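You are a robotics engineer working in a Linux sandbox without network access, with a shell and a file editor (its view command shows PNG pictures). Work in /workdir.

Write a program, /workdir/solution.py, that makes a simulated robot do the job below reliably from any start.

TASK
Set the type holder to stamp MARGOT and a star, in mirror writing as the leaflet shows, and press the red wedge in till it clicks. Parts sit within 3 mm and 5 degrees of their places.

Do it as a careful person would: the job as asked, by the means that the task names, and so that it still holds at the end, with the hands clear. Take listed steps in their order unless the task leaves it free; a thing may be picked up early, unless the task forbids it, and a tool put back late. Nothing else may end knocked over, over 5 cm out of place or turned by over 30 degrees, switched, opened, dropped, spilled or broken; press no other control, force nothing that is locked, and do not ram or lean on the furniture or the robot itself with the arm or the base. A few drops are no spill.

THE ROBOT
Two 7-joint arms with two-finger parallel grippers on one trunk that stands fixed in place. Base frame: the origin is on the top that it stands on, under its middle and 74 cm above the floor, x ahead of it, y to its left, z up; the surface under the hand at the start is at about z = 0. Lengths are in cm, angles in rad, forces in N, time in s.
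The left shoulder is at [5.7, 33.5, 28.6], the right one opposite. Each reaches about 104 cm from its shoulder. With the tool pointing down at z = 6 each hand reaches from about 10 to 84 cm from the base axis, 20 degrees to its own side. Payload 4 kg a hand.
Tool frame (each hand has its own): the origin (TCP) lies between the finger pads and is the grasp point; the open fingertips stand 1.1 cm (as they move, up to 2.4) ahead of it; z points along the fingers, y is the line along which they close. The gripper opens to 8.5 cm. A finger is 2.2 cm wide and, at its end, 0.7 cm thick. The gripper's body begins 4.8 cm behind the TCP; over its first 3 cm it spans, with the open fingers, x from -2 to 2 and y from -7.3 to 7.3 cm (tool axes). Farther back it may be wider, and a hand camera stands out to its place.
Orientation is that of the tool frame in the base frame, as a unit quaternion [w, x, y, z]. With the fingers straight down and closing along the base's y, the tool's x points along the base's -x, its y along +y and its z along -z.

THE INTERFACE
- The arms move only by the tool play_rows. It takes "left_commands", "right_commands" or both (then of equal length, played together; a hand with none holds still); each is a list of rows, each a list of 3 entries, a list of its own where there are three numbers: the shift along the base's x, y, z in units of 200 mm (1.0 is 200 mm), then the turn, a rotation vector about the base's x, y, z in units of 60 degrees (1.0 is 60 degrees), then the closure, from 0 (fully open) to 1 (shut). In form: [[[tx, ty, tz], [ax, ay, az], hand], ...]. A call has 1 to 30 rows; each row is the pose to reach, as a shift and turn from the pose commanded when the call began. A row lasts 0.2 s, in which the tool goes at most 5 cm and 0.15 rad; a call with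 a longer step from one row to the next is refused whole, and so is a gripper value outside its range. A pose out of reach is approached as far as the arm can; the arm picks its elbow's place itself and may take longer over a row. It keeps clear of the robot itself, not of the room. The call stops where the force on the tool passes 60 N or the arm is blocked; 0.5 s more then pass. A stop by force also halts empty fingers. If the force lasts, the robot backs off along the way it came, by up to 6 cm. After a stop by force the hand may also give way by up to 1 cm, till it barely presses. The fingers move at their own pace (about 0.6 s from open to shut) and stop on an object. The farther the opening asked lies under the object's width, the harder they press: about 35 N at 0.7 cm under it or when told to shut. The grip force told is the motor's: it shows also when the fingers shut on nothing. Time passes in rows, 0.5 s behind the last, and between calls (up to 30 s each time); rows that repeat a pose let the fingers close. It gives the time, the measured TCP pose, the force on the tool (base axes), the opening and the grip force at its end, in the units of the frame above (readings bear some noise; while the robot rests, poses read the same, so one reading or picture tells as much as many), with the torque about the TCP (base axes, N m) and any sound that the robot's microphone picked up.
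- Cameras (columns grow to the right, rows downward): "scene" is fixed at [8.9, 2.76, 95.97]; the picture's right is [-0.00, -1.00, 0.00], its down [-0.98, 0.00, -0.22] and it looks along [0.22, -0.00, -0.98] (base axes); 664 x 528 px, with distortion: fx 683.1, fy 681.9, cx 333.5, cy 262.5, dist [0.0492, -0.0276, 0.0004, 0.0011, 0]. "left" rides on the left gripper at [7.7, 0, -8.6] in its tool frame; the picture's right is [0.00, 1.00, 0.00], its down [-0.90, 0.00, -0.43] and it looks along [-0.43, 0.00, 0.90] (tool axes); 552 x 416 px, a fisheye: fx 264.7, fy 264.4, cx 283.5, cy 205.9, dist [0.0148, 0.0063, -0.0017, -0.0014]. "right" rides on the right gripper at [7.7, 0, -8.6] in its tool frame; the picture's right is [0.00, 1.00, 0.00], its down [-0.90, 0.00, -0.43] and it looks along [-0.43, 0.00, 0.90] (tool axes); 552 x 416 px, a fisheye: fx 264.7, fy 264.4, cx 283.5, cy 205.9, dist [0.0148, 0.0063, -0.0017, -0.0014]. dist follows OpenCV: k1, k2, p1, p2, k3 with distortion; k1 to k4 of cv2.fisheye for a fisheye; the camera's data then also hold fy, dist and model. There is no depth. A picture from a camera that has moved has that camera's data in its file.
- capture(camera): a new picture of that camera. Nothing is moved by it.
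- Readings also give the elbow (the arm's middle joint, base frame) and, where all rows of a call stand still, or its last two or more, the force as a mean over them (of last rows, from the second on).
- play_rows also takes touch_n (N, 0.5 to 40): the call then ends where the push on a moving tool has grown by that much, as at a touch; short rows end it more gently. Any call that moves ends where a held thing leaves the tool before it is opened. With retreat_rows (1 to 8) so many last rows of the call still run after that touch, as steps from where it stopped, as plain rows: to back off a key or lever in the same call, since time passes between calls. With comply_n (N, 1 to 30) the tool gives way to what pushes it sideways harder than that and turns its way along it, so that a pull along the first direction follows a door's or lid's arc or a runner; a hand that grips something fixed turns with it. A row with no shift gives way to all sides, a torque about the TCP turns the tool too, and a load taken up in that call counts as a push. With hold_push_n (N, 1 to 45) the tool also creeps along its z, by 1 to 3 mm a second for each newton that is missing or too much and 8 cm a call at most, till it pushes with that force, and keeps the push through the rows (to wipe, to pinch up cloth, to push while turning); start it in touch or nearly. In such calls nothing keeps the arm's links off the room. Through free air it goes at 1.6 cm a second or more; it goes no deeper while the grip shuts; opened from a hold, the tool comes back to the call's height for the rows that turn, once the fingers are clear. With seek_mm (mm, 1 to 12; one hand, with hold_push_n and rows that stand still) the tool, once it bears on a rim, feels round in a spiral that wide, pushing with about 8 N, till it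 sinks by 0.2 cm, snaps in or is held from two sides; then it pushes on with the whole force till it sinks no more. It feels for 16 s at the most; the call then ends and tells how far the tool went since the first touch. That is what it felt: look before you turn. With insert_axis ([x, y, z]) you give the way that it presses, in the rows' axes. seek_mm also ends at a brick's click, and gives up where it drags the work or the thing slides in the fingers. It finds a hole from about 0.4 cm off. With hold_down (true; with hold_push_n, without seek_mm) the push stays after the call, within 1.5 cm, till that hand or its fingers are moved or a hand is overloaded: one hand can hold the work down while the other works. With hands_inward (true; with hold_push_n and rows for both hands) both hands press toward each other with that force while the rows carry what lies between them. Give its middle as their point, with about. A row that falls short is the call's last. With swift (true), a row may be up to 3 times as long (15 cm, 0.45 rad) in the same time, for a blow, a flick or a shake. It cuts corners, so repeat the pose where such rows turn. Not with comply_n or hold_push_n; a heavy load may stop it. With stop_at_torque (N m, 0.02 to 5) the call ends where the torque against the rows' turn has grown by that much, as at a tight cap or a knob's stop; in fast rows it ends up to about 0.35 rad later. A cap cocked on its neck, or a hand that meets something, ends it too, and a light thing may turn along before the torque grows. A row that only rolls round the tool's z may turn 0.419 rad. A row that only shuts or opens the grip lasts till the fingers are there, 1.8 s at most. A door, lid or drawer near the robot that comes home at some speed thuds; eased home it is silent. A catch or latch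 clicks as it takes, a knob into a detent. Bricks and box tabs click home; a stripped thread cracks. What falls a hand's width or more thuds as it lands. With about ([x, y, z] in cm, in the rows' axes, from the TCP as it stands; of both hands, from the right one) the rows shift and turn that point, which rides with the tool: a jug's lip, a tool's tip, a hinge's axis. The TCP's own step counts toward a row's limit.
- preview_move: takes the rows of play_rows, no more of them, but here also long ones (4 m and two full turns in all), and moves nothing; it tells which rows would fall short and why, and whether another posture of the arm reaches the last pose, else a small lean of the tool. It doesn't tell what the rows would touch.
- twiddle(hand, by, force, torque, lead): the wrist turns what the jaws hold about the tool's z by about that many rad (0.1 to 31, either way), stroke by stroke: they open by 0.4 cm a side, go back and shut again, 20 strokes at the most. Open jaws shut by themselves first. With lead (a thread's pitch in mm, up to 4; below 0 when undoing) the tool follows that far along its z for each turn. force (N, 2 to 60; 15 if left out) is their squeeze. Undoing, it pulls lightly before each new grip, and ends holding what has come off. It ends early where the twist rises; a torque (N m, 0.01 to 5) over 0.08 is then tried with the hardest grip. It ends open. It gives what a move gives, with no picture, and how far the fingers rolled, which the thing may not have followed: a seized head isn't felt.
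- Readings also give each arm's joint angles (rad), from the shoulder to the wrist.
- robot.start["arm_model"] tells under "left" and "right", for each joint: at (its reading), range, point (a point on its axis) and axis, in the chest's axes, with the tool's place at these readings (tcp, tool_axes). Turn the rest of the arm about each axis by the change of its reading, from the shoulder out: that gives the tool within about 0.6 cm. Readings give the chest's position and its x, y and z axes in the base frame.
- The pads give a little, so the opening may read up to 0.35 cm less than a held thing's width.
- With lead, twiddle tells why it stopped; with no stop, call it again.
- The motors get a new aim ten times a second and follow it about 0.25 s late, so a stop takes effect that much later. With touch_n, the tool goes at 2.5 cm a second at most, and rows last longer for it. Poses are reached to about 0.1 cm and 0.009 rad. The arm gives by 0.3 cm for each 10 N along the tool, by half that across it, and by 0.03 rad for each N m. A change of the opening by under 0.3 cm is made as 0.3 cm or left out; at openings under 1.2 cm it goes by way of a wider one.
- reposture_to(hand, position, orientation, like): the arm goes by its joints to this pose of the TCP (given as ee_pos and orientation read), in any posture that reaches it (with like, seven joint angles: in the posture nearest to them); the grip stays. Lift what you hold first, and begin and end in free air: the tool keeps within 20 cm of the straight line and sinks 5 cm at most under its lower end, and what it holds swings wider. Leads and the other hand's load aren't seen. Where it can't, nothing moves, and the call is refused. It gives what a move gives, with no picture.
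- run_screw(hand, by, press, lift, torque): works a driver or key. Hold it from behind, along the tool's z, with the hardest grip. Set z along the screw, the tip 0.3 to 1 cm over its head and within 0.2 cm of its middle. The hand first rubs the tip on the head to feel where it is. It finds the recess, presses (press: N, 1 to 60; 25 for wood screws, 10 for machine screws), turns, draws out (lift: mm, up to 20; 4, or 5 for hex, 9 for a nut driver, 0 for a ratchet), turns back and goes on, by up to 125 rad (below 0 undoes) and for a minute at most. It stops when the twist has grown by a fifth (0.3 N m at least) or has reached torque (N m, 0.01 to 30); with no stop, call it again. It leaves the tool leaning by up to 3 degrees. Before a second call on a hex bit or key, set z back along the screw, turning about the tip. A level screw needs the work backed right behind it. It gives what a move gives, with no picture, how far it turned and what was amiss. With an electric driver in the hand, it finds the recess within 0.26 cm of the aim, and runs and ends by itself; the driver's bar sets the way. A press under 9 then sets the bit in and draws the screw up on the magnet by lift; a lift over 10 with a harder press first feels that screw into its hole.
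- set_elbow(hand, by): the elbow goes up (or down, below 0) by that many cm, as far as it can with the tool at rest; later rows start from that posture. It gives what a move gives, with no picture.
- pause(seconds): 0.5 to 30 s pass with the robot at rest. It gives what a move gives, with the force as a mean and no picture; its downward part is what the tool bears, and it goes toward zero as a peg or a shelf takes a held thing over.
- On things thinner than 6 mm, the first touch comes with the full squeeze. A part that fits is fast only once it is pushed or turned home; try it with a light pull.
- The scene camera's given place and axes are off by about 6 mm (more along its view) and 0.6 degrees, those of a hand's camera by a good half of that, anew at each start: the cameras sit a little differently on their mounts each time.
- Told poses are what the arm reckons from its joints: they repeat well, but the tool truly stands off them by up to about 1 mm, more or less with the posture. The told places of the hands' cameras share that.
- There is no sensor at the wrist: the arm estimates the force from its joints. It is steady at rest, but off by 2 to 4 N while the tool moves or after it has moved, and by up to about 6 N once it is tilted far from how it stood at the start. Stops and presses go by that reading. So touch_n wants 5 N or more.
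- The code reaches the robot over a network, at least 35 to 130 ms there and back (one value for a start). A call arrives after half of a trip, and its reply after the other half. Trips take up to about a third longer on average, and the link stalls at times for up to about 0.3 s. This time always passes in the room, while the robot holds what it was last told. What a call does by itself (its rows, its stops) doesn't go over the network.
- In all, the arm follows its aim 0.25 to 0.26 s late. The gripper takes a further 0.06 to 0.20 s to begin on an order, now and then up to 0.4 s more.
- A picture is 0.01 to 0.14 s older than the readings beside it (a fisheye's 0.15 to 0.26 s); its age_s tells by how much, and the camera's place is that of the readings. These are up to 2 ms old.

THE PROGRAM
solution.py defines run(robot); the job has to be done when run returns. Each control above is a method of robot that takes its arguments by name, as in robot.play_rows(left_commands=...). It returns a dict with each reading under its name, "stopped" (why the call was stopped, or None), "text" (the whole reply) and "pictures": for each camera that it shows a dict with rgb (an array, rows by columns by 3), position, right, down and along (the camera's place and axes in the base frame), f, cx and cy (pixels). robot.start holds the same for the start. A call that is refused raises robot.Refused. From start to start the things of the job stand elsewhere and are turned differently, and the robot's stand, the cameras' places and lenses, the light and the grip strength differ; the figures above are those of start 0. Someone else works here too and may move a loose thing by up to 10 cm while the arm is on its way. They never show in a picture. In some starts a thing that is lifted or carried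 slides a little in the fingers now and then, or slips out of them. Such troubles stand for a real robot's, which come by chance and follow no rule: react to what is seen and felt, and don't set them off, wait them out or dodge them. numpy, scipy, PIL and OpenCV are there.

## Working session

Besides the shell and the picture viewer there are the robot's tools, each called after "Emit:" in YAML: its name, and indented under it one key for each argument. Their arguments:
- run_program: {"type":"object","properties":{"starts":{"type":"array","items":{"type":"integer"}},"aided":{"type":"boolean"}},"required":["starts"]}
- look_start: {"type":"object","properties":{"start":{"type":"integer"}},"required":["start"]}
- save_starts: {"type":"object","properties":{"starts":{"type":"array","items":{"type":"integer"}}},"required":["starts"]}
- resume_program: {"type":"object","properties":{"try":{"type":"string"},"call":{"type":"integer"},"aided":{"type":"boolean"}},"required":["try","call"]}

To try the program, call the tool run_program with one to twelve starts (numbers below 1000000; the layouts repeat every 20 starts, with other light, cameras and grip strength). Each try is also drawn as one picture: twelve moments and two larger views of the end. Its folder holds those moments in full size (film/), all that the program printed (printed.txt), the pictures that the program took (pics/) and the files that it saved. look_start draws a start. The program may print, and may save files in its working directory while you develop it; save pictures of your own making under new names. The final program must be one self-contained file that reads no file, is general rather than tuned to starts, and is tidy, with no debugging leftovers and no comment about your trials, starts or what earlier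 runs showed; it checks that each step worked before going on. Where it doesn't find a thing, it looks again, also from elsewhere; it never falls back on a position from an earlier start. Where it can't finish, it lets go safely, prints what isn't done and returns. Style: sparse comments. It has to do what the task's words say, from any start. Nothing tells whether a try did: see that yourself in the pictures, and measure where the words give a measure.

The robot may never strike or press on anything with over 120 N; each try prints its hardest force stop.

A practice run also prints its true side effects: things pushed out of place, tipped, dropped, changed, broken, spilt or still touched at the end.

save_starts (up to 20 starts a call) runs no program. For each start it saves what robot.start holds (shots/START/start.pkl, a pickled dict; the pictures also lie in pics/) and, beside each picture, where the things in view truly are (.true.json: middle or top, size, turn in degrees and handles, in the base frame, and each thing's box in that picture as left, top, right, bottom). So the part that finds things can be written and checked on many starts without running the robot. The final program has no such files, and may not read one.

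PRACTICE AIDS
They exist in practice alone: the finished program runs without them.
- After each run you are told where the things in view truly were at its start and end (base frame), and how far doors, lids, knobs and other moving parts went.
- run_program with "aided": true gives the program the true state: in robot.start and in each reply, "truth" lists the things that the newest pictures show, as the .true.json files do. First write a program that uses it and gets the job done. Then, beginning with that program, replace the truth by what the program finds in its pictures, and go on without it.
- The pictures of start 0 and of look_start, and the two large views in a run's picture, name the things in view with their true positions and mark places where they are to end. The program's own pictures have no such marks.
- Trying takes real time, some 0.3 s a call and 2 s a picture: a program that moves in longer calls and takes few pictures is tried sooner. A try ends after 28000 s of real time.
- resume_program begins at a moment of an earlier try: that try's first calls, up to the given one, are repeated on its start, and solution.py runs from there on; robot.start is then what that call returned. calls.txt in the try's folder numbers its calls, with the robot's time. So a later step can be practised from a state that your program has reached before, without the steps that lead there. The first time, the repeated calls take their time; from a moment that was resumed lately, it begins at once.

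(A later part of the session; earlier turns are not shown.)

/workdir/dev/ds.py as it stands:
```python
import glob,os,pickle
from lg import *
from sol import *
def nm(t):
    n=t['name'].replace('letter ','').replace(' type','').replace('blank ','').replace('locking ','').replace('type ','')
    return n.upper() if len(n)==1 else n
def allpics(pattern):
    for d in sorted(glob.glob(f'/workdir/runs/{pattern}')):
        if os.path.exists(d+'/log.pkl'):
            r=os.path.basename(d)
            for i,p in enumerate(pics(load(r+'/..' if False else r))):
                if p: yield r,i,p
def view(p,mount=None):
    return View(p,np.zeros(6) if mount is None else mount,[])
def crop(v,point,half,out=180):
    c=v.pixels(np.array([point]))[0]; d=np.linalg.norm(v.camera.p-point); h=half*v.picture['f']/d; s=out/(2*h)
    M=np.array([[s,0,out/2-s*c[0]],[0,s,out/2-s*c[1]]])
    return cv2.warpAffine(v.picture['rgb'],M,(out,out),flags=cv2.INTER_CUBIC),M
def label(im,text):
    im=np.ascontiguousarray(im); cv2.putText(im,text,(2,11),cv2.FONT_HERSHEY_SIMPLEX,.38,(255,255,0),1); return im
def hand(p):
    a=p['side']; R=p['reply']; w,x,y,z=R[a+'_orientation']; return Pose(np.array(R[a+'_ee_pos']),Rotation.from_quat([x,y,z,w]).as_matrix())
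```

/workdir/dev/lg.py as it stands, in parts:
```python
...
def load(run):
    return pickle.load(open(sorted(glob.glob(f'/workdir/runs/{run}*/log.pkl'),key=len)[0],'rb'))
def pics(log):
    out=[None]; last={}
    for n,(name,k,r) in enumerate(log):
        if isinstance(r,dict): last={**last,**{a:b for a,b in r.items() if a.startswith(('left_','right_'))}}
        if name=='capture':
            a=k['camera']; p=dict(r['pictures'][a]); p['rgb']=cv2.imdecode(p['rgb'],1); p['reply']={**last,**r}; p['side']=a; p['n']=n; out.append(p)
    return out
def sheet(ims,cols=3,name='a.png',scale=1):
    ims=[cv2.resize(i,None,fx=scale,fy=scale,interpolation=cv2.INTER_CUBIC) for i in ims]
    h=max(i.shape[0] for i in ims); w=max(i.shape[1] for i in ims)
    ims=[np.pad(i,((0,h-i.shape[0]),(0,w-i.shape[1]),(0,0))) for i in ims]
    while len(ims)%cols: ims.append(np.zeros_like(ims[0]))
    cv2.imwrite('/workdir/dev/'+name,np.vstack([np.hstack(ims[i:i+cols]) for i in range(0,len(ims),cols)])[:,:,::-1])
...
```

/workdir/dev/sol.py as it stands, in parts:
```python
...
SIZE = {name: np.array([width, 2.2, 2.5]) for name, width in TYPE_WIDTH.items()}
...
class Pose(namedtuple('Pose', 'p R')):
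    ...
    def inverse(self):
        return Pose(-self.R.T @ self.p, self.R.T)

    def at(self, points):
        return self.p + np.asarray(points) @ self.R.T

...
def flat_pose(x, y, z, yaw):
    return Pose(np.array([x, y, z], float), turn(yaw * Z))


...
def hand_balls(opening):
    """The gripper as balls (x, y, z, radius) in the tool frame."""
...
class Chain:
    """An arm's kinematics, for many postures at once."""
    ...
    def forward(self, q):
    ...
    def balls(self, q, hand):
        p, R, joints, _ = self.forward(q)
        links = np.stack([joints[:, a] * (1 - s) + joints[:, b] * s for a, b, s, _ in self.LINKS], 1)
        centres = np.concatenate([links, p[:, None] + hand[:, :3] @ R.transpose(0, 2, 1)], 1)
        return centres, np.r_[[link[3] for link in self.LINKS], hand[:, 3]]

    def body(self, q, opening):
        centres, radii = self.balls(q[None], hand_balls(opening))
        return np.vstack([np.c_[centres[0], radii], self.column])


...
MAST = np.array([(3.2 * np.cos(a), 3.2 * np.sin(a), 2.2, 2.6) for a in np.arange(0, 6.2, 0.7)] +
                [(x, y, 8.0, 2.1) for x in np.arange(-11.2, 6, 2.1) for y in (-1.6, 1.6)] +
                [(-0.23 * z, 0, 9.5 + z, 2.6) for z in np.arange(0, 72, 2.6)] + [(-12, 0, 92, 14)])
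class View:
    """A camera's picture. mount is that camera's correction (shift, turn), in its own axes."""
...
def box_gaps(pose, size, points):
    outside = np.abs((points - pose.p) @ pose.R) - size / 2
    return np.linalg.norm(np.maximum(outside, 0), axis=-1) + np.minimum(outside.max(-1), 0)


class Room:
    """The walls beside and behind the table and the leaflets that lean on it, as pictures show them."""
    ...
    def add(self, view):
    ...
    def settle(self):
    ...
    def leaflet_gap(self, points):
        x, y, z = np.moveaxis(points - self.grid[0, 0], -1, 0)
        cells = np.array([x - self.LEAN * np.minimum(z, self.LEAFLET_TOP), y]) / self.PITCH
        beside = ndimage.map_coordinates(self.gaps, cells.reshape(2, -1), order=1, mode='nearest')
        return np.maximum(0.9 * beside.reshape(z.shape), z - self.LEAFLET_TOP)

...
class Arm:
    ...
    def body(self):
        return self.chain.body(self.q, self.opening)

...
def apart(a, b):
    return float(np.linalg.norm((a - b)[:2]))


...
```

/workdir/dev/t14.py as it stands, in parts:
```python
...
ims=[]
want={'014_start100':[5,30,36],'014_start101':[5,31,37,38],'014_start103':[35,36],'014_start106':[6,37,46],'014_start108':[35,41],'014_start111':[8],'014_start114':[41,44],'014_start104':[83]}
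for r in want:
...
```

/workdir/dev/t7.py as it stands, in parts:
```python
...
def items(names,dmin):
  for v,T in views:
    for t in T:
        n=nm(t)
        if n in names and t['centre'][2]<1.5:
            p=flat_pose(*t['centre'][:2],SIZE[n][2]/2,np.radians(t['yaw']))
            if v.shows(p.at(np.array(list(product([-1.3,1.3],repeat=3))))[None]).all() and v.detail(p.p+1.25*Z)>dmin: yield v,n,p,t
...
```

View /workdir/dev/a.png

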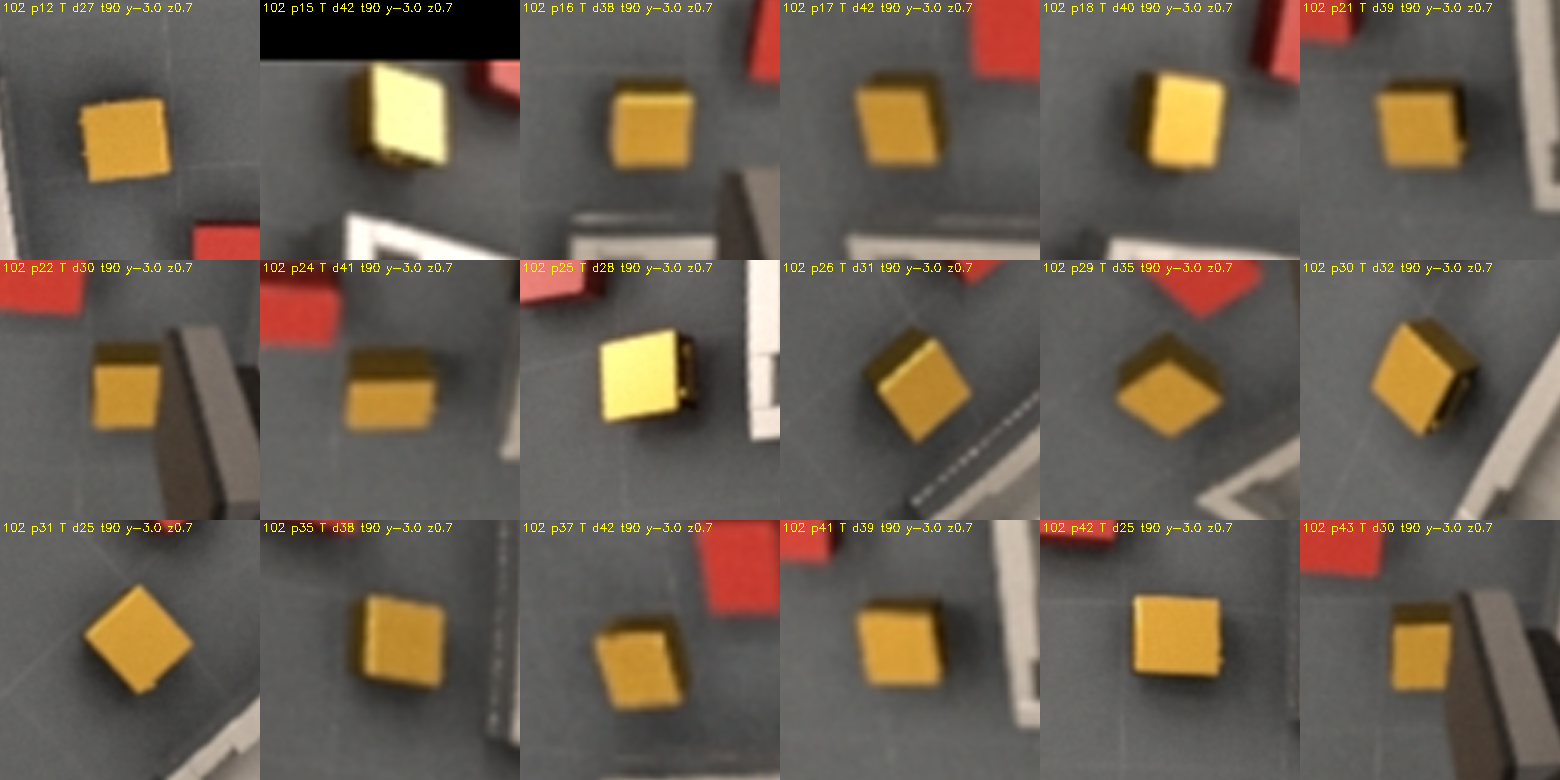

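```bash
cd /workdir/runs; grep -E "holder|look_from|search|calibrate|in_place" 014_start107/printed.txt | cut -c1-170 | head -24; echo; grep -B2 -A3 REFUSED 014_start10[346]/printed.txt | cut -c14-230 | head -60; grep "out of reach" 014*/printed.txt | cut -c1-500
```

```text
  21s [4-8] p1 look_from [ 11 -10] 34 -> .  
  21s [4-8] p1 search . -> None  K M G R spacer star L spacer wedge A T O missing set() 
  26s [8-10] p2 look_from [26.1  13.58  0.  ] 27 -> .  
  32s [10-12] p3 look_from [26.1  13.58  0.  ] 24 . . -> .  
  32s [8-12] p3 calibrate left -> None  mount [-0.05  0.3  -0.08] [-0.14 -0.19  0.4 ] 
  47s [20-20] p5 track_holder . -> True  holder err [ 0.12 -0.02] 0.3 
  62s [30-31] p6 in_place left 0 -> True  holder err [ 0.1  -0.03] 0.5 spacer(0.62, 0.03, 1.9)-180/0 
  73s [39-39] p8 track_holder . -> True  holder err [ 0.12 -0.03] 0.3 
  83s [45-46] p9 in_place left 1 -> True  holder err [ 0.13 -0.03] 0.4 spacer(0.62, 0.03, 1.9)-180/0 star(2.32, -0.0, 2.1)0/0 
  91s [46-50] p10 look_from [ 27.48 -10.07   0.  ] 27 -> .  
  97s [50-52] p11 look_from [ 27.48 -10.07   0.  ] 24 . . -> .  
  97s [46-52] p11 calibrate right -> None  mount [ 0.28 -0.14  0.43] [-0.02  0.16  0.03] 
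  112s [61-61] p13 track_holder . -> True  holder err [17.36  0.18] -179.8 
  125s [69-70] p14 in_place right 2 -> True  holder err [17.41  0.15] -179.9 star(2.32, -0.0, 2.1)0/0 T(13.11, 0.08, 2.1)-180/0 
  144s [79-79] p16 track_holder . -> True  holder err [17.38  0.11] -179.8 
  154s [85-86] p17 in_place right 3 -> True  holder err [17.34  0.13] -179.8 O(11.36, 0.02, 2.1)-180/0 T(13.2, 0.03, 2.1)-180/0 
  174s [97-97] p19 track_holder . -> True  holder err [17.28  0.1 ] -179.8 
  187s [105-106] p20 in_place right 4 -> True  holder err [17.28  0.1 ] -179.9 O(11.5, 0.06, 2.1)-180/0 T(13.25, 0.12, 2.1)-180/0 
  201s [114-114] p22 track_holder . -> True  holder err [17.25  0.06] -179.8 
  211s [120-121] p23 in_place right 5 -> True  holder err [17.27  0.07] -179.9 O(11.5, 0.06, 2.1)-180/0 T(13.25, 0.12, 2.1)-180/0 
  227s [130-130] p25 track_holder . -> True  holder err [17.29  0.01] -179.8 
  240s [138-139] p26 in_place left 6 -> True  holder err [17.27  0.01] -179.8 O(11.5, 0.06, 2.1)-180/0 T(13.25, 0.12, 2.1)-180/0 
  255s [147-147] p28 track_holder . -> True  holder err [17.24  0.02] -179.8 
  261s [153-153] p29 track_holder . -> True  holder err [17.25  0.01] -179.8 

printed.txt-left_joint angles: [2.077, 0.649, 2.475, 2.292, -0.391, 1.398, -2.566]
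printed.txt-left_elbow: [-4.99, 9.61, 61
printed.txt:      [10] REFUSED reposture_to it found no way there; nothing moved
printed.txt:      [11] REFUSED reposture_to it found no way there; nothing moved
printed.txt-  27s [8-13] p2 look_from [11 26] 34 -> .  
printed.txt-  27s [4-13] p2 search . -> None  star K O spacer spacer wedge R L A M T spacer G missing set() 
printed.txt-  27s [13-13] p2 choose spacer@[22.97 -5.13  1.1 ]/27 r7.85 0 -> (right [23.55 -4.84  3.72] [0.65 0.   2.62] None)  

printed.txt-  418s [235-238] p42 look_from [11 26] 34 -> .  
printed.txt-  422s [238-239] p42 park left -> None  
printed.txt:      [240] REFUSED reposture_to it found no way there; nothing moved
printed.txt:      [241] REFUSED reposture_to it found no way there; nothing moved
printed.txt:      [242] REFUSED reposture_to it found no way there; nothing moved
printed.txt-  426s [238-244] p43 look_from [ 11 -46] 34 -> .  
printed.txt-  429s [244-246] p44 look_from [ 42 -46] 34 -> .  
printed.txt-  440s [246-249] p45 look_from [11 10] 34 -> .  

printed.txt-  116s [50-51] p12 inspect right star@[ 22.84 -40.72   1.25]/-1 r1.00 -> .  truth star d[ 0.04 -0.02 -0.05] yaw -2.0 tilt 0 
printed.txt-  122s [51-55] p12 grab right star@[ 22.84 -40.72   1.25]/-1 r1.00 [ 23.46 -40.73   3.43] -> None  
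printed.txt:      [57] REFUSED reposture_to it found no way there; nothing moved
printed.txt:      [58] REFUSED reposture_to it found no way there; nothing moved
printed.txt:      [59] REFUSED reposture_to it found no way there; nothing moved
printed.txt-  124s [55-59] p12 put_down right [ 20.   -24.     1.25] !! it found no way there; nothing moved
printed.txt-star: it found no way there; nothing moved
printed.txt-  131s [59-64] p12 put_down right [ 22.84 -40.72   1.25] -> None  
```

```bash
cd /workdir/dev; python3 lg.py 014_start107 10 11 12 13; python3 - <<'EOF'
from ds import *
np.set_printoptions(precision=2,suppress=True,linewidth=200)
for r in ('014_start103','014_start104','014_start106'):
    L=load(r); last={}; C={a:Chain(L[0][2],a) for a in ('left','right')}
    for n,(name,k,rep) in enumerate(L):
        if name=='reposture_to':
            a=k['hand']; q0=np.array(last[a+'_joint angles']); q1=np.array(k['like']); q=np.linspace(q0,q1,40); p,R,J,_=C[a].forward(q)
            dev=np.linalg.norm(p-np.linspace(p[0],p[-1],40),axis=1).max()
            cen,rad=C[a].balls(q,hand_balls(3.4)); o='left' if a=='right' else 'right'
            g=lambda B,f=0:(np.linalg.norm(cen[:,f:,None]-B[:,:3],axis=-1)-rad[f:,None]-B[:,3]).min()
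            if isinstance(rep,str) or g(MAST)<4 or dev>13:
                print(r[-3:],n,a,'REFUSED' if isinstance(rep,str) else 'ok',q0,q1,p[0],p[-1],f'dev {dev:.1f} minz {p[:,2].min():.1f} mast {g(MAST):.1f} other {g(C[o].body(np.array(last[o+"_joint angles"]),3.4)):.1f} col {g(C[a].column,2):.1f}')
        if isinstance(rep,dict):
            if 'out of reach' in rep['text']: print(n,rep['text'][:260].replace('\n',' '))
            last.update(rep)
EOF
```

```text
9 clock: 23.8 left_ee_pos: [21.42, 25.97, 25.36] left_orientation: [0.002, 0.001, 1.0, 0.001] left_ft_force: [-0.3, 0.9, 0.0] left_moment: [-0.05, -0.03, -0.16] left_opening: 3.45 left_finger_force: 0.0 left_joint angles: [2.077, 0.649, 2.475, 2.292, -0.391, 1.3
103 10 left REFUSED [ 2.08  0.65  2.48  2.29 -0.39  1.4  -2.57] [ 2.38  0.6   2.61  2.33 -0.29  1.36 -2.76] [21.44 25.95 25.37] [18.7 26.  25.4] dev 0.1 minz 25.4 mast 1.8 other 12.5 col 2.0
103 11 left REFUSED [ 2.08  0.65  2.48  2.29 -0.39  1.4  -2.57] [ 2.35  0.61  2.61  2.33 -0.3   1.36 -2.74] [21.44 25.95 25.37] [18.7 26.  25.4] dev 0.1 minz 25.4 mast 1.8 other 12.5 col 2.0
103 71 right ok [-1.49 -1.04 -1.56  2.13 -1.11  1.3  -1.28] [-1.73 -1.33 -1.6   0.85 -0.89  1.5  -1.16] [29.68 -8.58  9.52] [50.35 15.17 15.  ] dev 4.3 minz 9.5 mast 1.3 other 9.1 col 19.6
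103 79 right ok [-1.73 -1.33 -1.59  0.87 -0.9   1.48 -1.12] [-1.55 -1.09 -2.12  1.04 -0.34  1.33 -1.49] [51.16 14.79 15.2 ] [38.43 16.87 15.  ] dev 0.6 minz 15.0 mast 2.8 other 2.3 col 21.2
104 173 right ok [ 0.79  0.55  0.33  1.86  0.    1.25 -2.8 ] [-1.71 -0.81 -1.32  2.33 -0.84  1.23  1.68] [ 31.73 -21.12  14.99] [ 28.79 -24.22  15.  ] dev 14.5 minz 15.0 mast 4.6 other 26.6 col 12.6
104 240 right REFUSED [ 0.12 -0.24  0.22  1.63  0.05  1.75 -1.33] [ 0.4  -1.05  0.55  2.32  0.48  1.78  0.15] [ 26.99 -37.02  44.01] [  3.38 -47.13  25.4 ] dev 4.2 minz 25.4 mast 20.7 other 55.1 col 1.4
104 241 right REFUSED [ 0.12 -0.24  0.22  1.63  0.05  1.75 -1.33] [ 0.41 -1.06  0.54  2.32  0.48  1.78  0.13] [ 26.99 -37.02  44.01] [  3.38 -47.13  25.4 ] dev 4.2 minz 25.4 mast 20.7 other 55.1 col 1.4
104 242 right REFUSED [ 0.12 -0.24  0.22  1.63  0.05  1.75 -1.33] [ 0.41 -1.06  0.54  2.32  0.48  1.78  0.13] [ 26.99 -37.02  44.01] [  3.38 -47.13  25.4 ] dev 4.2 minz 25.4 mast 20.7 other 55.1 col 1.4
104 326 left ok [ 1.21 -0.1   0.35  2.01  0.04  1.22 -0.77] [ 1.28  1.07 -1.35  1.71  1.5   1.64  0.89] [23.7  13.68 28.92] [  0.37 -19.16  15.  ] dev 11.1 minz 15.0 mast 0.8 other 5.6 col 15.6
104 334 left ok [ 1.26  1.03 -1.29  1.71  1.48  1.56  0.93] [ 0.43  0.73 -0.92  1.35  0.58  1.34  0.65] [  1.16 -19.72  15.03] [37.6  -7.88 22.28] dev 3.1 minz 15.0 mast 1.2 other 2.2 col 21.1
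106 15 left ok [-0.96 -0.27 -0.5   1.61 -0.13  1.76 -2.69] [ 1.7   1.17  1.88  1.82 -1.1   1.75 -2.91] [27.04 36.98 43.99] [32.7   0.86 18.4 ] dev 7.8 minz 17.3 mast 1.7 other 10.8 col 17.4
106 18 left ok [ 1.71  1.15  1.85  1.82 -1.08  1.72 -2.93] [ 1.46  0.29  0.29  2.09 -0.12  0.78 -1.1 ] [32.76  0.94 18.42] [17.3   0.91 15.4 ] dev 8.3 minz 12.0 mast 1.4 other 10.9 col 18.8
106 57 right REFUSED [ 0.37  0.24  0.79  2.3  -0.08  0.91 -2.68] [-1.51 -0.52 -1.7   2.3  -0.42  1.05 -2.28] [ 24.53 -40.73  15.06] [ 21.2  -22.87  15.  ] dev 8.5 minz 15.0 mast 9.5 other 25.0 col 4.0
106 58 right REFUSED [ 0.37  0.24  0.79  2.3  -0.08  0.91 -2.68] [-1.51 -0.52 -1.7   2.3  -0.42  1.05 -2.28] [ 24.53 -40.73  15.06] [ 21.2  -22.87  15.  ] dev 8.5 minz 15.0 mast 9.5 other 25.0 col 4.0
106 59 right REFUSED [ 0.37  0.24  0.79  2.3  -0.08  0.91 -2.68] [-1.53 -0.47 -1.76  2.3  -0.38  1.02 -2.34] [ 24.53 -40.73  15.06] [ 21.2  -22.87  15.  ] dev 8.0 minz 15.0 mast 11.2 other 26.6 col 4.0
```

View /workdir/dev/a.png

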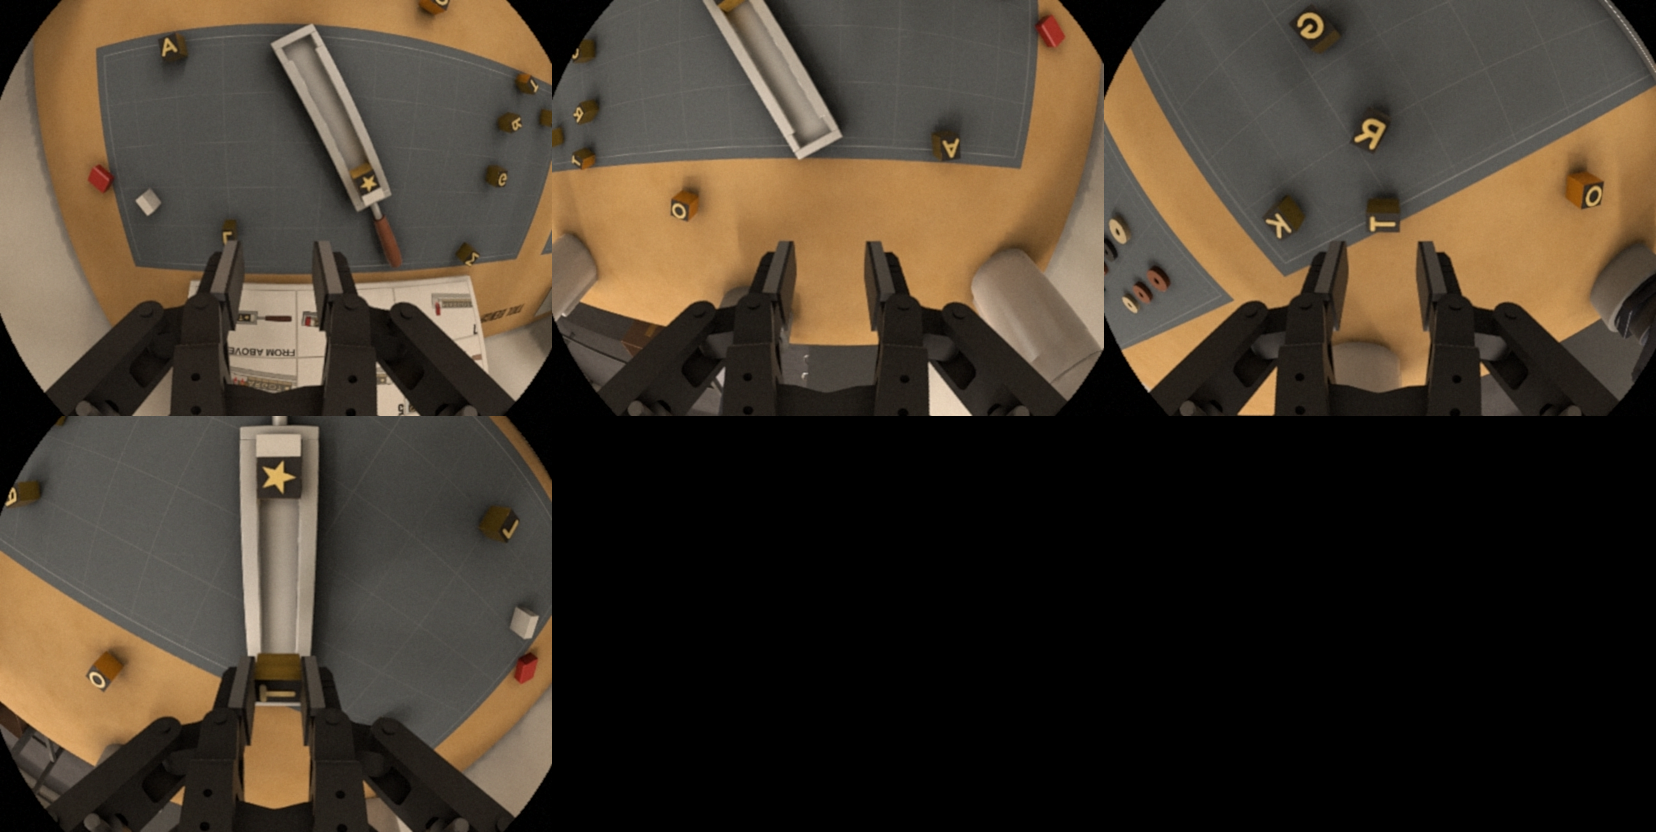

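```bash
cd /workdir/dev; cat > t19.py <<'EOF'
from ds import *
np.set_printoptions(precision=2,suppress=True,linewidth=200)
rows=[]
for d in sorted(glob.glob('/workdir/runs/01[34]*/log.pkl')):
    r=d.split('/')[-2]; L=load(r); last={}; C={a:Chain(L[0][2],a) for a in ('left','right')}
    for n,(name,k,rep) in enumerate(L):
        if name in('reposture_to','play_rows'):
            a=k.get('hand') or ('left' if k.get('left_commands') else 'right'); q0=np.array(last[a+'_joint angles'])
            q=np.linspace(q0,k['like'],40) if name=='reposture_to' else np.array([rep[a+'_joint angles']])
            cen,rad=C[a].balls(q,hand_balls(3.4)); B=C[a].column
            g=(np.linalg.norm(cen[:,4:,None]-B[:,:3],axis=-1)-rad[4:,None]-B[:,3]); j=np.unravel_index(g.argmin(),g.shape)
            bad=isinstance(rep,str) or 'out of reach' in rep['text']
            rows.append((g.min(),r[-4:],n,a,name[:4],'BAD' if bad else '',j[1]+4,j[2],q[j[0]],q[:,3].max()))
            if bad and not isinstance(rep,str): print(rep['text'][-400:])
        if isinstance(rep,dict): last.update(rep)
print(C[a].low,C[a].high)
rows.sort(key=lambda r:r[0]); seen=set()
for x in rows[:400]:
    key=(x[1],x[3],x[4],x[5],round(x[0]))
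    if (x[0]<7 or x[5] or x[-1]>2.25) and key not in seen: seen.add(key); print(f'{x[0]:.1f}',*x[1:-1],f'{x[-1]:.2f}')
EOF
python3 t19.py
```

```text
0, 0.002]
right_ft_force: [-0.6, 0.4, -0.8]
right_moment: [-0.08, -0.08, 0.01]
right_opening: 3.36
right_finger_force: 0.0
right_joint angles: [-1.623, -0.431, -0.75, 1.609, -0.302, 1.847, -2.302]
right_elbow: [6.21, -15.01, 66.6]
left joints allow a turn about the tool's z of: [6.283, -1.047]
chest position: [0.04, 0.0, 28.59]
chest axes: [[1.0, 0.0001, 0.0], [-0.0001, 1.0, 0.0], [0.0, 0.0, 1.0]]
[-3.05 -2.2  -3.05  0.03 -3.05 -2.04 -3.05] [3.05 2.2  3.05 2.53 3.05 2.04 3.05]
0.7 t103 240 right play  42 2 [-2.89 -1.29 -1.71  2.44 -0.95  1.34 -1.78] 2.44
0.9 t106 11 right repo  42 4 [-0.5  -0.46 -0.46  2.31 -0.21  1.26 -3.  ] 2.31
0.9 t111 10 right play  42 4 [-1.67 -0.97 -0.55  2.31 -0.45  1.71 -1.87] 2.31
0.9 t111 12 right repo  42 4 [-1.67 -0.97 -0.55  2.31 -0.45  1.71 -1.87] 2.31
0.9 t106 12 right play  42 4 [-0.56 -0.47 -0.49  2.31 -0.23  1.27 -2.96] 2.31
0.9 t102 63 right play  42 4 [-0.85 -0.57 -0.58  2.31 -0.31  1.33 -2.72] 2.31
0.9 t102 65 right repo  42 4 [-0.85 -0.57 -0.58  2.31 -0.31  1.33 -2.72] 2.31
1.1 art0 203 right play  42 4 [ 0.12 -0.39 -0.15  2.32 -0.06  1.21  2.9 ] 2.32
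1.1 art0 202 right repo  42 4 [ 0.03 -0.39 -0.19  2.31 -0.08  1.21  2.96] 2.31
1.1 t104 234 right play  42 4 [ 0.16 -0.53 -0.54  2.31 -0.27  1.31 -1.99] 2.31
1.1 t105 11 right play  42 4 [ 0.86 -0.42  0.29  2.33  0.13  1.22  2.5 ] 2.33
1.4 t104 241 right repo BAD 35 4 [ 0.39 -1.    0.52  2.27  0.45  1.78  0.02] 2.32
1.4 t104 237 left play  35 4 [ 0.08 -0.75 -0.55  2.33 -0.36  1.49 -1.13] 2.33
1.7 t103 228 right repo  22 4 [-2.17 -0.84 -1.06  2.33 -0.44  1.38 -0.41] 2.43
1.9 t103 12 left play  42 4 [ 2.71  0.56  2.53  2.3  -0.32  1.34 -2.38] 2.30
1.9 t103 239 right play  42 2 [-2.88 -1.25 -1.66  2.4  -0.88  1.37 -1.82] 2.40
2.0 t103 10 left repo BAD 42 4 [ 2.38  0.6   2.61  2.33 -0.29  1.36 -2.76] 2.33
2.1 t104 9 left play  42 4 [ 0.21 -0.36 -0.18  2.3  -0.07  1.19  2.79] 2.30
2.2 t102 59 left play  42 4 [ 0.56 -0.35  0.02  2.31  0.01  1.19  2.67] 2.31
2.2 art0 197 left play  42 4 [-0.25  0.71 -2.32  2.28  0.5   1.42  2.45] 2.28
2.3 t102 105 left repo  42 4 [-1.61 -1.02 -0.55  2.29 -0.47  1.78 -1.87] 2.29
2.5 t104 304 right play  42 4 [-0.01 -1.   -0.85  2.42 -0.69  1.53 -1.08] 2.42
2.7 t103 242 right play  42 3 [-2.86 -1.2  -1.59  2.36 -0.8   1.42 -1.86] 2.36
3.3 t103 9 left play BAD 42 4 [ 2.08  0.65  2.48  2.29 -0.39  1.4  -2.57] 2.29
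3.5 t104 164 right play  42 2 [ 0.04  0.69  0.34  2.41 -0.12  0.57 -2.72] 2.41
3.9 t111 9 right play  20 4 [-1.18 -0.61 -0.59  2.15 -0.33  1.51 -1.09] 2.15
4.0 t106 58 right repo BAD 42 4 [-0.98 -0.3  -1.    2.3  -0.33  1.01 -2.39] 2.30
4.0 t103 231 right play  12 0 [-1.74 -1.46 -1.62  2.27 -0.73  1.36 -1.52] 2.27
4.5 t103 219 right play  42 3 [-2.63 -1.34 -1.51  2.39 -0.9   1.62 -1.93] 2.39
4.6 t104 163 right play  42 2 [ 0.07  0.64  0.36  2.38 -0.1   0.67 -2.75] 2.38
5.1 t106 61 right play  42 2 [ 0.13  0.56  0.57  2.45 -0.41  0.49 -2.36] 2.45
5.2 t104 269 right repo  42 4 [-1.5   0.01 -0.49  2.4   0.    0.74 -2.75] 2.40
5.7 t106 52 right play  42 2 [ 0.15  0.53  0.6   2.43 -0.36  0.55 -2.4 ] 2.43
5.8 t104 161 right play  42 3 [ 0.05  0.55  0.33  2.31 -0.03  0.81 -2.82] 2.31
6.7 t102 130 right play  37 4 [-0.17 -0.2  -0.02  2.21 -0.01  1.13  1.73] 2.21
7.5 t102 114 right repo  32 4 [ 0.09 -0.47 -0.67  2.27 -0.3   1.27  0.95] 2.27
8.0 t114 224 left play  37 1 [-0.05 -1.59 -1.84  2.31 -0.74  0.81 -1.32] 2.31
8.1 t114 226 left repo  37 3 [-0.03 -1.43 -1.57  2.34 -0.5   0.88 -1.23] 2.34
8.4 t104 287 right play  37 3 [-0.13  0.13 -1.22  2.36  0.18  0.75  1.31] 2.36
8.7 t103 298 right play  20 1 [-2.69 -0.7  -2.27  2.31 -0.71  1.07  0.37] 2.31
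8.9 t114 221 left play  37 1 [-0.2  -1.59 -1.94  2.38 -0.89  0.58 -1.17] 2.38
9.0 t106 72 right play  25 0 [ 0.29  0.56 -0.46  2.47  0.55  0.49 -0.46] 2.47
9.2 t103 107 left play  44 4 [ 1.36 -0.03  0.76  2.47  0.04  0.68  0.15] 2.47
9.4 t104 46 right play  42 2 [ 0.07  0.57  0.26  2.37 -0.07  0.45 -2.64] 2.37
9.5 t103 278 right play  25 0 [-2.03 -0.51 -2.48  2.41 -0.3   0.62  0.73] 2.41
9.5 t103 317 right repo  25 2 [-1.83 -0.27 -2.31  2.3  -0.08  0.94  0.52] 2.30
9.8 t104 100 right play  22 1 [ 0.02  0.76  0.63  2.36 -0.09  0.5  -2.23] 2.36
9.9 t108 59 right play  42 2 [-0.13  0.98 -1.2   2.28  0.96  0.97  1.81] 2.28
10.0 t106 68 right play  25 0 [-0.39  0.56 -0.1   2.44  0.29  0.42 -0.01] 2.44
10.5 t104 99 right play  20 1 [ 0.07  0.71  0.67  2.33 -0.07  0.59 -2.26] 2.33
10.6 t106 67 right play  25 0 [-0.42  0.49 -0.14  2.4   0.26  0.53  0.02] 2.40
10.7 t107 11 left play  37 3 [ 0.68  0.08 -0.34  2.37  0.04  0.69 -1.05] 2.37
11.0 t111 134 left play  22 2 [-0.84  1.36 -1.76  2.4   1.21  1.3   0.31] 2.40
11.4 t105 79 right play  22 2 [-0.65  0.37 -0.65  2.41  0.49  0.49 -2.2 ] 2.41
11.4 t108 55 right play  42 2 [ 0.17  0.96 -1.12  2.3   0.97  0.83  1.56] 2.30
11.5 t105 39 right play  22 2 [-0.67  0.38 -0.66  2.41  0.5   0.48 -2.22] 2.41
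11.5 t102 150 right play  39 4 [ 0.01  0.1   0.04  2.3  -0.01  0.75  2.39] 2.30
11.6 t104 13 left play  37 3 [ 0.98  0.1  -0.07  2.34  0.01  0.7  -1.05] 2.34
11.7 t111 155 left play  42 2 [ 0.32  1.37 -1.66  2.38  1.36  1.49  1.23] 2.38
11.7 t104 97 right play  20 1 [ 0.12  0.63  0.71  2.27 -0.04  0.73 -2.3 ] 2.27
11.8 t106 246 left play  22 2 [ 0.92  0.81 -1.03  2.43  1.25  1.22 -0.06] 2.43
11.9 t108 54 right play  42 2 [ 0.12  0.93 -1.19  2.27  0.9   0.9   1.62] 2.27
11.9 t114 233 left play  24 3 [ 0.41  0.65 -0.78  2.46  1.2   0.48  0.88] 2.46
12.6 t104 173 right repo  22 4 [-0.43 -0.12 -0.47  2.09 -0.41  1.24 -0.62] 2.33
12.6 t106 250 left play  22 1 [ 0.91  0.96 -0.9   2.47  1.48  1.21 -0.19] 2.47
12.7 t104 141 right play  24 3 [ 0.79  0.49 -0.16  2.42  0.3   0.26 -2.68] 2.42
12.8 t108 107 left play  22 2 [-0.46  0.42 -0.73  2.36  0.56  0.53  0.93] 2.36
13.0 t111 131 left play  22 1 [-1.24  1.64 -1.78  2.32  1.28  1.59  0.77] 2.32
13.0 t114 120 right play  22 3 [ 0.55  0.13 -0.37  2.32  0.07  0.7  -0.98] 2.32
13.0 t105 36 right play  37 2 [-0.72  0.39 -0.72  2.41  0.55  0.5   0.27] 2.41
13.1 t105 35 right repo  37 3 [-0.98  0.23 -0.96  2.32  0.3   0.71  0.53] 2.32
13.1 t102 134 right play  37 3 [ 0.21  0.12 -0.47  2.3   0.07  0.74  0.83] 2.30
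13.3 t103 18 right play  22 3 [-1.03 -0.39 -1.8   2.27 -0.52  0.85 -0.43] 2.27
13.5 t111 133 left play  22 2 [-1.25  1.55 -1.89  2.27  1.15  1.62  0.81] 2.27
13.6 t104 158 right play  24 3 [ 0.84  0.49 -0.14  2.39  0.24  0.28 -2.65] 2.39
14.1 t106 238 left play  24 3 [ 0.01  1.04 -1.47  2.35  1.23  1.14  0.85] 2.35
14.3 t108 12 right play  22 3 [ 0.8   0.17 -0.28  2.27  0.07  0.71 -1.12] 2.27
14.4 t107 51 right play  22 3 [-1.22 -0.32 -1.94  2.26 -0.42  0.81 -0.43] 2.26
14.4 t107 53 right repo  22 3 [-1.22 -0.32 -1.94  2.26 -0.42  0.81 -0.43] 2.26
14.6 t106 234 left play  37 1 [ 0.53  0.53 -0.46  2.38  0.69  0.36 -2.6 ] 2.38
14.6 t104 182 right play  24 4 [-1.5  -0.53 -2.14  2.3  -0.74  0.68 -1.55] 2.30
14.9 t101 118 left play  37 2 [ 1.2   0.34  0.24  2.34 -0.17  0.47 -1.3 ] 2.34
15.0 t106 166 right play  7 4 [ 0.29  0.54 -0.34  2.42  0.67  0.27 -0.33] 2.42
15.3 t101 188 right play  25 0 [ 1.34  0.49  0.33  2.26 -0.08  0.69  0.41] 2.26
15.3 t103 131 left play  7 4 [ 1.53  0.54  0.52  2.44 -0.86  0.34  0.36] 2.44
15.3 t111 19 right play  22 3 [ 0.65  0.15  0.02  2.29 -0.01  0.7  -0.64] 2.29
15.6 t101 102 left play  42 2 [ 0.49  0.62  0.67  2.29 -0.86  0.5  -1.91] 2.29
15.7 t106 167 right play  8 4 [ 0.09  0.42 -0.57  2.37  0.52  0.46 -0.2 ] 2.37
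15.7 t103 130 left play  8 4 [ 1.64  0.48  0.66  2.42 -0.74  0.43  0.25] 2.42
```

```bash
cd /workdir/dev; cat > t20.py <<'EOF'
from ds import *
np.set_printoptions(precision=2,suppress=True,linewidth=200)
for d in sorted(glob.glob('/workdir/runs/014*/log.pkl')):
    r=d.split('/')[-2]; L=load(r); last={}; C={a:Chain(L[0][2],a) for a in ('left','right')}; prev=None; sq=[]
    for n,(name,k,rep) in enumerate(L):
        if not isinstance(rep,dict): continue
        for t in rep.get('truth') or []:
            if 'leaflet' in t['name']:
                if prev and apart(np.array(t['centre']),np.array(prev[1]['centre']))>.15: print(r,prev[0],n,prev[1]['centre'],prev[1]['yaw'],t['centre'],t['yaw'],t['size'])
                prev=(n,t)
        for a in C:
            f=rep.get(a+'_finger_force',0)
            if f>3: sq.append(f)
    print(r,'squeeze',np.percentile(sq,[0,2,50,100]))
EOF
python3 t20.py
```

```text
014_start100 squeeze [24.7  24.86 28.1  32.  ]
014_start101 squeeze [41.   41.33 42.1  42.8 ]
014_start102 squeeze [35.7  35.73 36.2  36.8 ]
014_start103 squeeze [33.6 33.7 34.2 34.9]
014_start104 228 229 [48.6, -26.6, 13.3] -88.0 [50.4, 59.5, 13.3] -90.0 [42.0, 19.3, 26.5]
014_start104 229 229 [50.4, 59.5, 13.3] -90.0 [48.6, -26.6, 13.3] -88.0 [42.0, 19.3, 26.5]
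014_start104 271 272 [48.6, -26.6, 13.3] -88.0 [49.6, -26.8, 13.3] -86.0 [42.0, 19.3, 26.5]
014_start104 274 275 [49.6, -26.8, 13.3] -86.0 [49.8, -25.7, 13.3] -85.0 [42.0, 19.3, 26.5]
014_start104 squeeze [22.7 22.8 23.4 24.3]
014_start105 squeeze [34.5 34.5 35.  35.7]
014_start106 squeeze [29.5  30.19 43.1  43.9 ]
014_start107 squeeze [26.6  26.79 27.4  28.1 ]
014_start108 squeeze [30.6  30.82 33.   33.7 ]
014_start109 squeeze [35.5 35.6 36.2 36.9]
014_start111 squeeze [28.9  29.02 43.   43.7 ]
014_start114 squeeze [29.  29.3 29.9 37.4]
```

```bash
cd /workdir/dev; grep -E "\[2(6[5-9]|7[0-6])" ../runs/014_start104/printed.txt | cut -c1-170; cat > t21.py <<'EOF'
from ds import *
np.set_printoptions(precision=2,suppress=True,linewidth=200)
L=load('014_start104'); C={a:Chain(L[0][2],a) for a in ('left','right')}
room=Room(); st=L[0][2]
B=np.vstack([C[a].body(np.array(st[a+'_joint angles']),8.5) for a in C]+[MAST[:-1]])
for c,p in st['pictures'].items(): room.add(View(dict(p,rgb=cv2.imdecode(p['rgb'],1)),np.zeros(6),B))
room.settle()
leaf=flat_pose(48.6,-26.6,0,np.radians(2)); last={}
for n,(name,k,rep) in enumerate(L[:277]):
    if not isinstance(rep,dict): continue
    if n>268 and name!='capture':
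        a=k.get('hand') or ('left' if k.get('left_commands') else 'right'); q0=np.array(last[a+'_joint angles']); q1=np.array(rep[a+'_joint angles'])
        cen,rad=C[a].balls(np.linspace(q0,q1,20),hand_balls(3.4)); P=leaf.inverse().at(cen)
        g=box_gaps(Pose(13.3*Z,np.eye(3)),np.array([19.3,42,26.5]),P)-rad
        g2=np.maximum(np.maximum(-.894*P[...,0]+.447*P[...,2]-8.6,np.abs(P[...,1])-21),P[...,2]-26.5)-rad
        g3=room.leaflet_gap(cen)-rad; j=np.unravel_index(g2.argmin(),g2.shape)
        print(n,name,a,last[a+'_ee_pos'],rep[a+'_ee_pos'],rep[a+'_ft_force'],f'true {g2.min():.1f} model {g3.min():.1f}',j,cen[j])
    last.update(rep)
im=np.uint8(room.blocked*120+room.free*60)[::-1,::-1,None].repeat(3,2); im=cv2.resize(im,None,fx=2,fy=2)
for u,v in ((-9.6,-21),(-9.6,21),(9.6,21),(9.6,-21)):
    x,y,_=leaf.at([u,v,0]); cv2.circle(im,(int((80-y)*4),int((90-x)*4)),3,(255,0,0),-1)
sheet([im,cv2.imdecode(st['pictures']['scene']['rgb'],1)],2)
EOF
python3 t21.py
```

```text
  479s [265-265] p52 look_from [11 26] 25 -> None  
  483s [265-267] p53 look_from [11 10] 25 -> .  
  483s [267-267] p53 look_from [ 11 -28] 25 -> None  
      [268] reposture_to right stop=None heard=None at [31.76, -9.89, 35.53] F [-1.4, -0.4, -2.1] open 3.39 
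      [269] reposture_to right stop=None heard=None at [17.25, -50.39, 16.39] F [-2.1, -0.7, 0.4] open 3.39 
  496s [267-271] p54 look_from [ 11 -46] 25 -> .  
      [272] reposture_to right stop=None heard=None at [48.33, -50.42, 16.42] F [-2.9, -1.4, 1.5] open 3.39 
  502s [271-274] p55 look_from [ 42 -46] 25 -> .  
      [275] reposture_to right stop=None heard=None at [28.95, -28.15, 42.37] F [-0.9, 0.3, -1.4] open 3.39 
      [276] reposture_to right stop=None heard=None at [48.33, 5.59, 16.36] F [-1.2, -0.2, -0.6] open 3.39 
  520s [274-278] p56 look_from [42 10] 25 -> .  
269 reposture_to right [31.76, -9.89, 35.53] [17.25, -50.39, 16.39] [-2.1, -0.7, 0.4] true 14.5 model 10.3 (np.int64(6), np.int64(25)) [ 38.13 -29.05  31.44]
270 play_rows right [17.25, -50.39, 16.39] [17.33, -50.49, 16.42] [-2.1, -1.0, 0.0] true 24.6 model 26.3 (np.int64(19), np.int64(10)) [ 19.11 -49.2   14.51]
272 reposture_to right [17.33, -50.49, 16.42] [48.33, -50.42, 16.42] [-2.9, -1.4, 1.5] true -2.5 model 2.0 (np.int64(19), np.int64(20)) [ 51.08 -46.6   20.34]
273 play_rows right [48.33, -50.42, 16.42] [48.28, -50.45, 16.41] [-0.9, -1.6, 0.4] true -2.6 model 2.0 (np.int64(19), np.int64(20)) [ 51.01 -46.56  20.21]
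275 reposture_to right [48.28, -50.45, 16.41] [28.95, -28.15, 42.37] [-0.9, 0.3, -1.4] true -2.6 model 1.4 (np.int64(0), np.int64(20)) [ 51.01 -46.56  20.21]
276 reposture_to right [28.95, -28.15, 42.37] [48.33, 5.59, 16.36] [-1.2, -0.2, -0.6] true 4.8 model 6.5 (np.int64(18), np.int64(36)) [44.01  0.55 24.86]
```

View /workdir/dev/a.png

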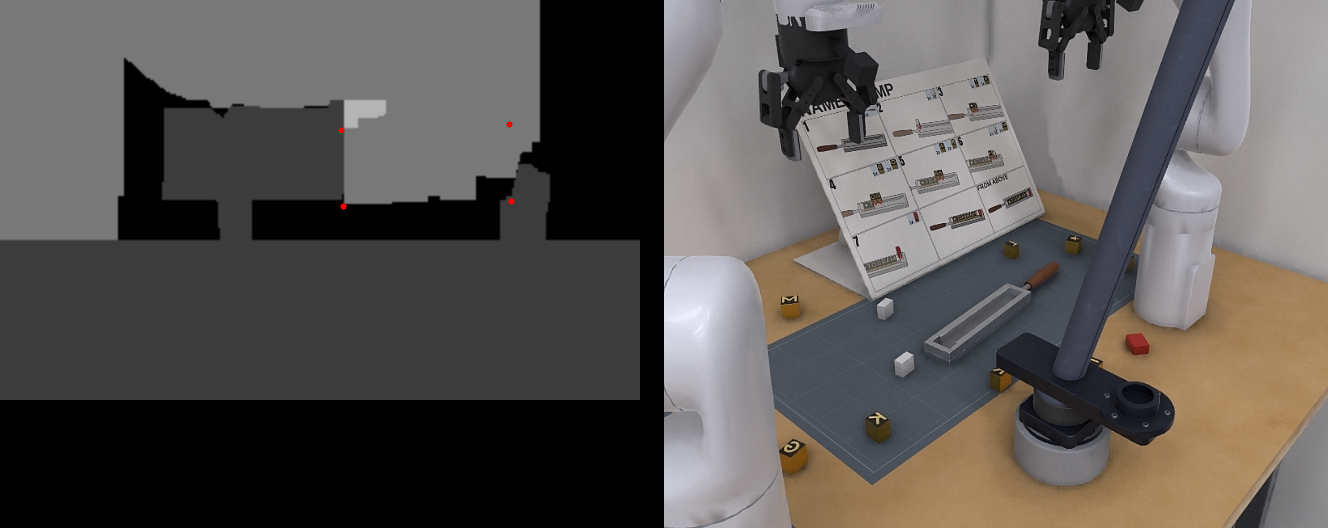

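```bash
cd /workdir/dev; cat > t22.py <<'EOF'
from ds import *
np.set_printoptions(precision=1,suppress=True,linewidth=200)
ims=[]
for d in sorted(glob.glob('/workdir/runs/014*/log.pkl')):
    r=d.split('/')[-2]; L=load(r); C={a:Chain(L[0][2],a) for a in ('left','right')}
    room=Room(); st=L[0][2]
    def V(p,rep): return View(p,np.zeros(6),np.vstack([C[a].body(np.array(rep[a+'_joint angles']),rep[a+'_opening']) for a in C]+[MAST[:-1]]))
    for c,p in st['pictures'].items(): room.add(V(dict(p,rgb=cv2.imdecode(p['rgb'],1)),st))
    t=min((t for t in st['truth'] if 'leaflet' in t['name']),key=lambda t:t['centre'][1]); leaf=flat_pose(*t['centre'][:2],0,np.radians(t['yaw']+90))
    surf=leaf.at([[(-9.6+.5*z,y,z) for y in np.arange(-21,21.1,1)] for z in (0,10,20,26)])
    parts=np.array([u['centre'] for u in st['truth'] if nm(u) in SIZE])
    out=[]
    def note():
        room.settle(); out.append(f'{room.leaflet_gap(surf).max():.1f}/{room.leaflet_gap(parts).min():.1f}/{room.right:.0f},{room.back:.0f}')
    note(); k=0
    for p in pics(L)[1:]:
        if p['position'][2]>20 and k<8:
            room.add(V(p,p['reply'])); k+=1; note()
    print(r[-3:],*out)
    im=np.uint8(room.blocked*120+room.free*60)[::-1,::-1,None].repeat(3,2).copy()
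    for u,v in ((-9.6,-21),(-9.6,21),(9.6,21),(9.6,-21)):
        x,y,_=leaf.at([u,v,0]); cv2.circle(im,(int((80-y)*2),int((90-x)*2)),2,(255,0,0),-1)
    ims.append(label(im,r))
sheet(ims,4)
EOF
python3 t22.py
```

```text
100 0.8/3.6/-45,76 0.8/3.6/-45,76 0.5/3.6/-45,76 0.5/3.6/-45,76
101 0.5/3.8/-46,76 0.5/3.8/-46,76 0.5/3.8/-46,76 0.5/3.8/-46,76 0.5/3.8/-46,76 -0.1/3.8/-46,76
102 1.1/7.4/-46,77 1.1/7.4/-46,77 1.1/7.5/-46,77 1.1/7.5/-46,77 1.1/7.5/-46,77 1.1/7.5/-46,77 1.1/7.5/-46,77 1.3/7.5/-46,77 1.3/7.5/-46,77
103 0.5/3.1/-56,76 0.8/4.9/-56,76 0.8/4.9/-56,76 0.8/4.9/-56,76 0.8/4.9/-56,76 0.9/4.9/-56,76 0.9/4.9/-56,76 0.9/4.9/-56,76 0.9/4.9/-56,76
104 5.3/5.1/-61,68 5.3/5.1/-61,68 5.3/5.4/-61,68 5.3/5.4/-61,68 5.3/5.4/-61,68 1.9/5.4/-61,68 1.9/5.4/-61,68 1.9/5.4/-61,68 1.9/5.2/-61,68
105 0.8/7.1/-57,72 0.8/7.1/-57,72 0.8/7.1/-57,72 0.5/6.6/-57,72 0.5/6.6/-57,72
106 1.1/7.3/-55,62 1.0/7.3/-55,62 0.7/7.3/-55,62 0.7/7.3/-55,62 0.7/7.3/-55,62 0.7/7.3/-55,62 0.7/7.3/-55,62
107 0.5/4.6/-46,77 0.5/4.6/-46,77 0.5/4.6/-46,77 0.5/4.6/-46,77 0.5/4.6/-47,77 0.5/4.6/-47,77
108 0.7/3.7/-50,66 0.7/3.7/-50,66 0.9/3.7/-50,66 0.9/3.7/-50,66 0.7/3.7/-51,67 0.9/3.7/-51,67 0.9/3.7/-51,67
109 0.6/3.4/-50,76 0.6/4.0/-50,76 0.8/4.1/-50,76 0.8/4.1/-51,76 0.8/4.2/-51,76 1.1/4.2/-51,76 1.1/4.2/-51,76 1.1/4.2/-51,76 1.1/4.2/-51,76
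111 1.9/6.5/-45,72 1.6/6.1/-45,72 1.9/6.5/-45,72 1.9/6.5/-45,72 1.6/6.5/-45,72 1.6/6.5/-45,72 1.6/6.5/-46,72 1.6/6.5/-46,72
114 1.5/5.3/-46,67 1.5/5.2/-46,67 1.5/5.1/-46,67 1.5/5.1/-46,67 1.2/5.2/-46,67 1.2/5.2/-46,67
```

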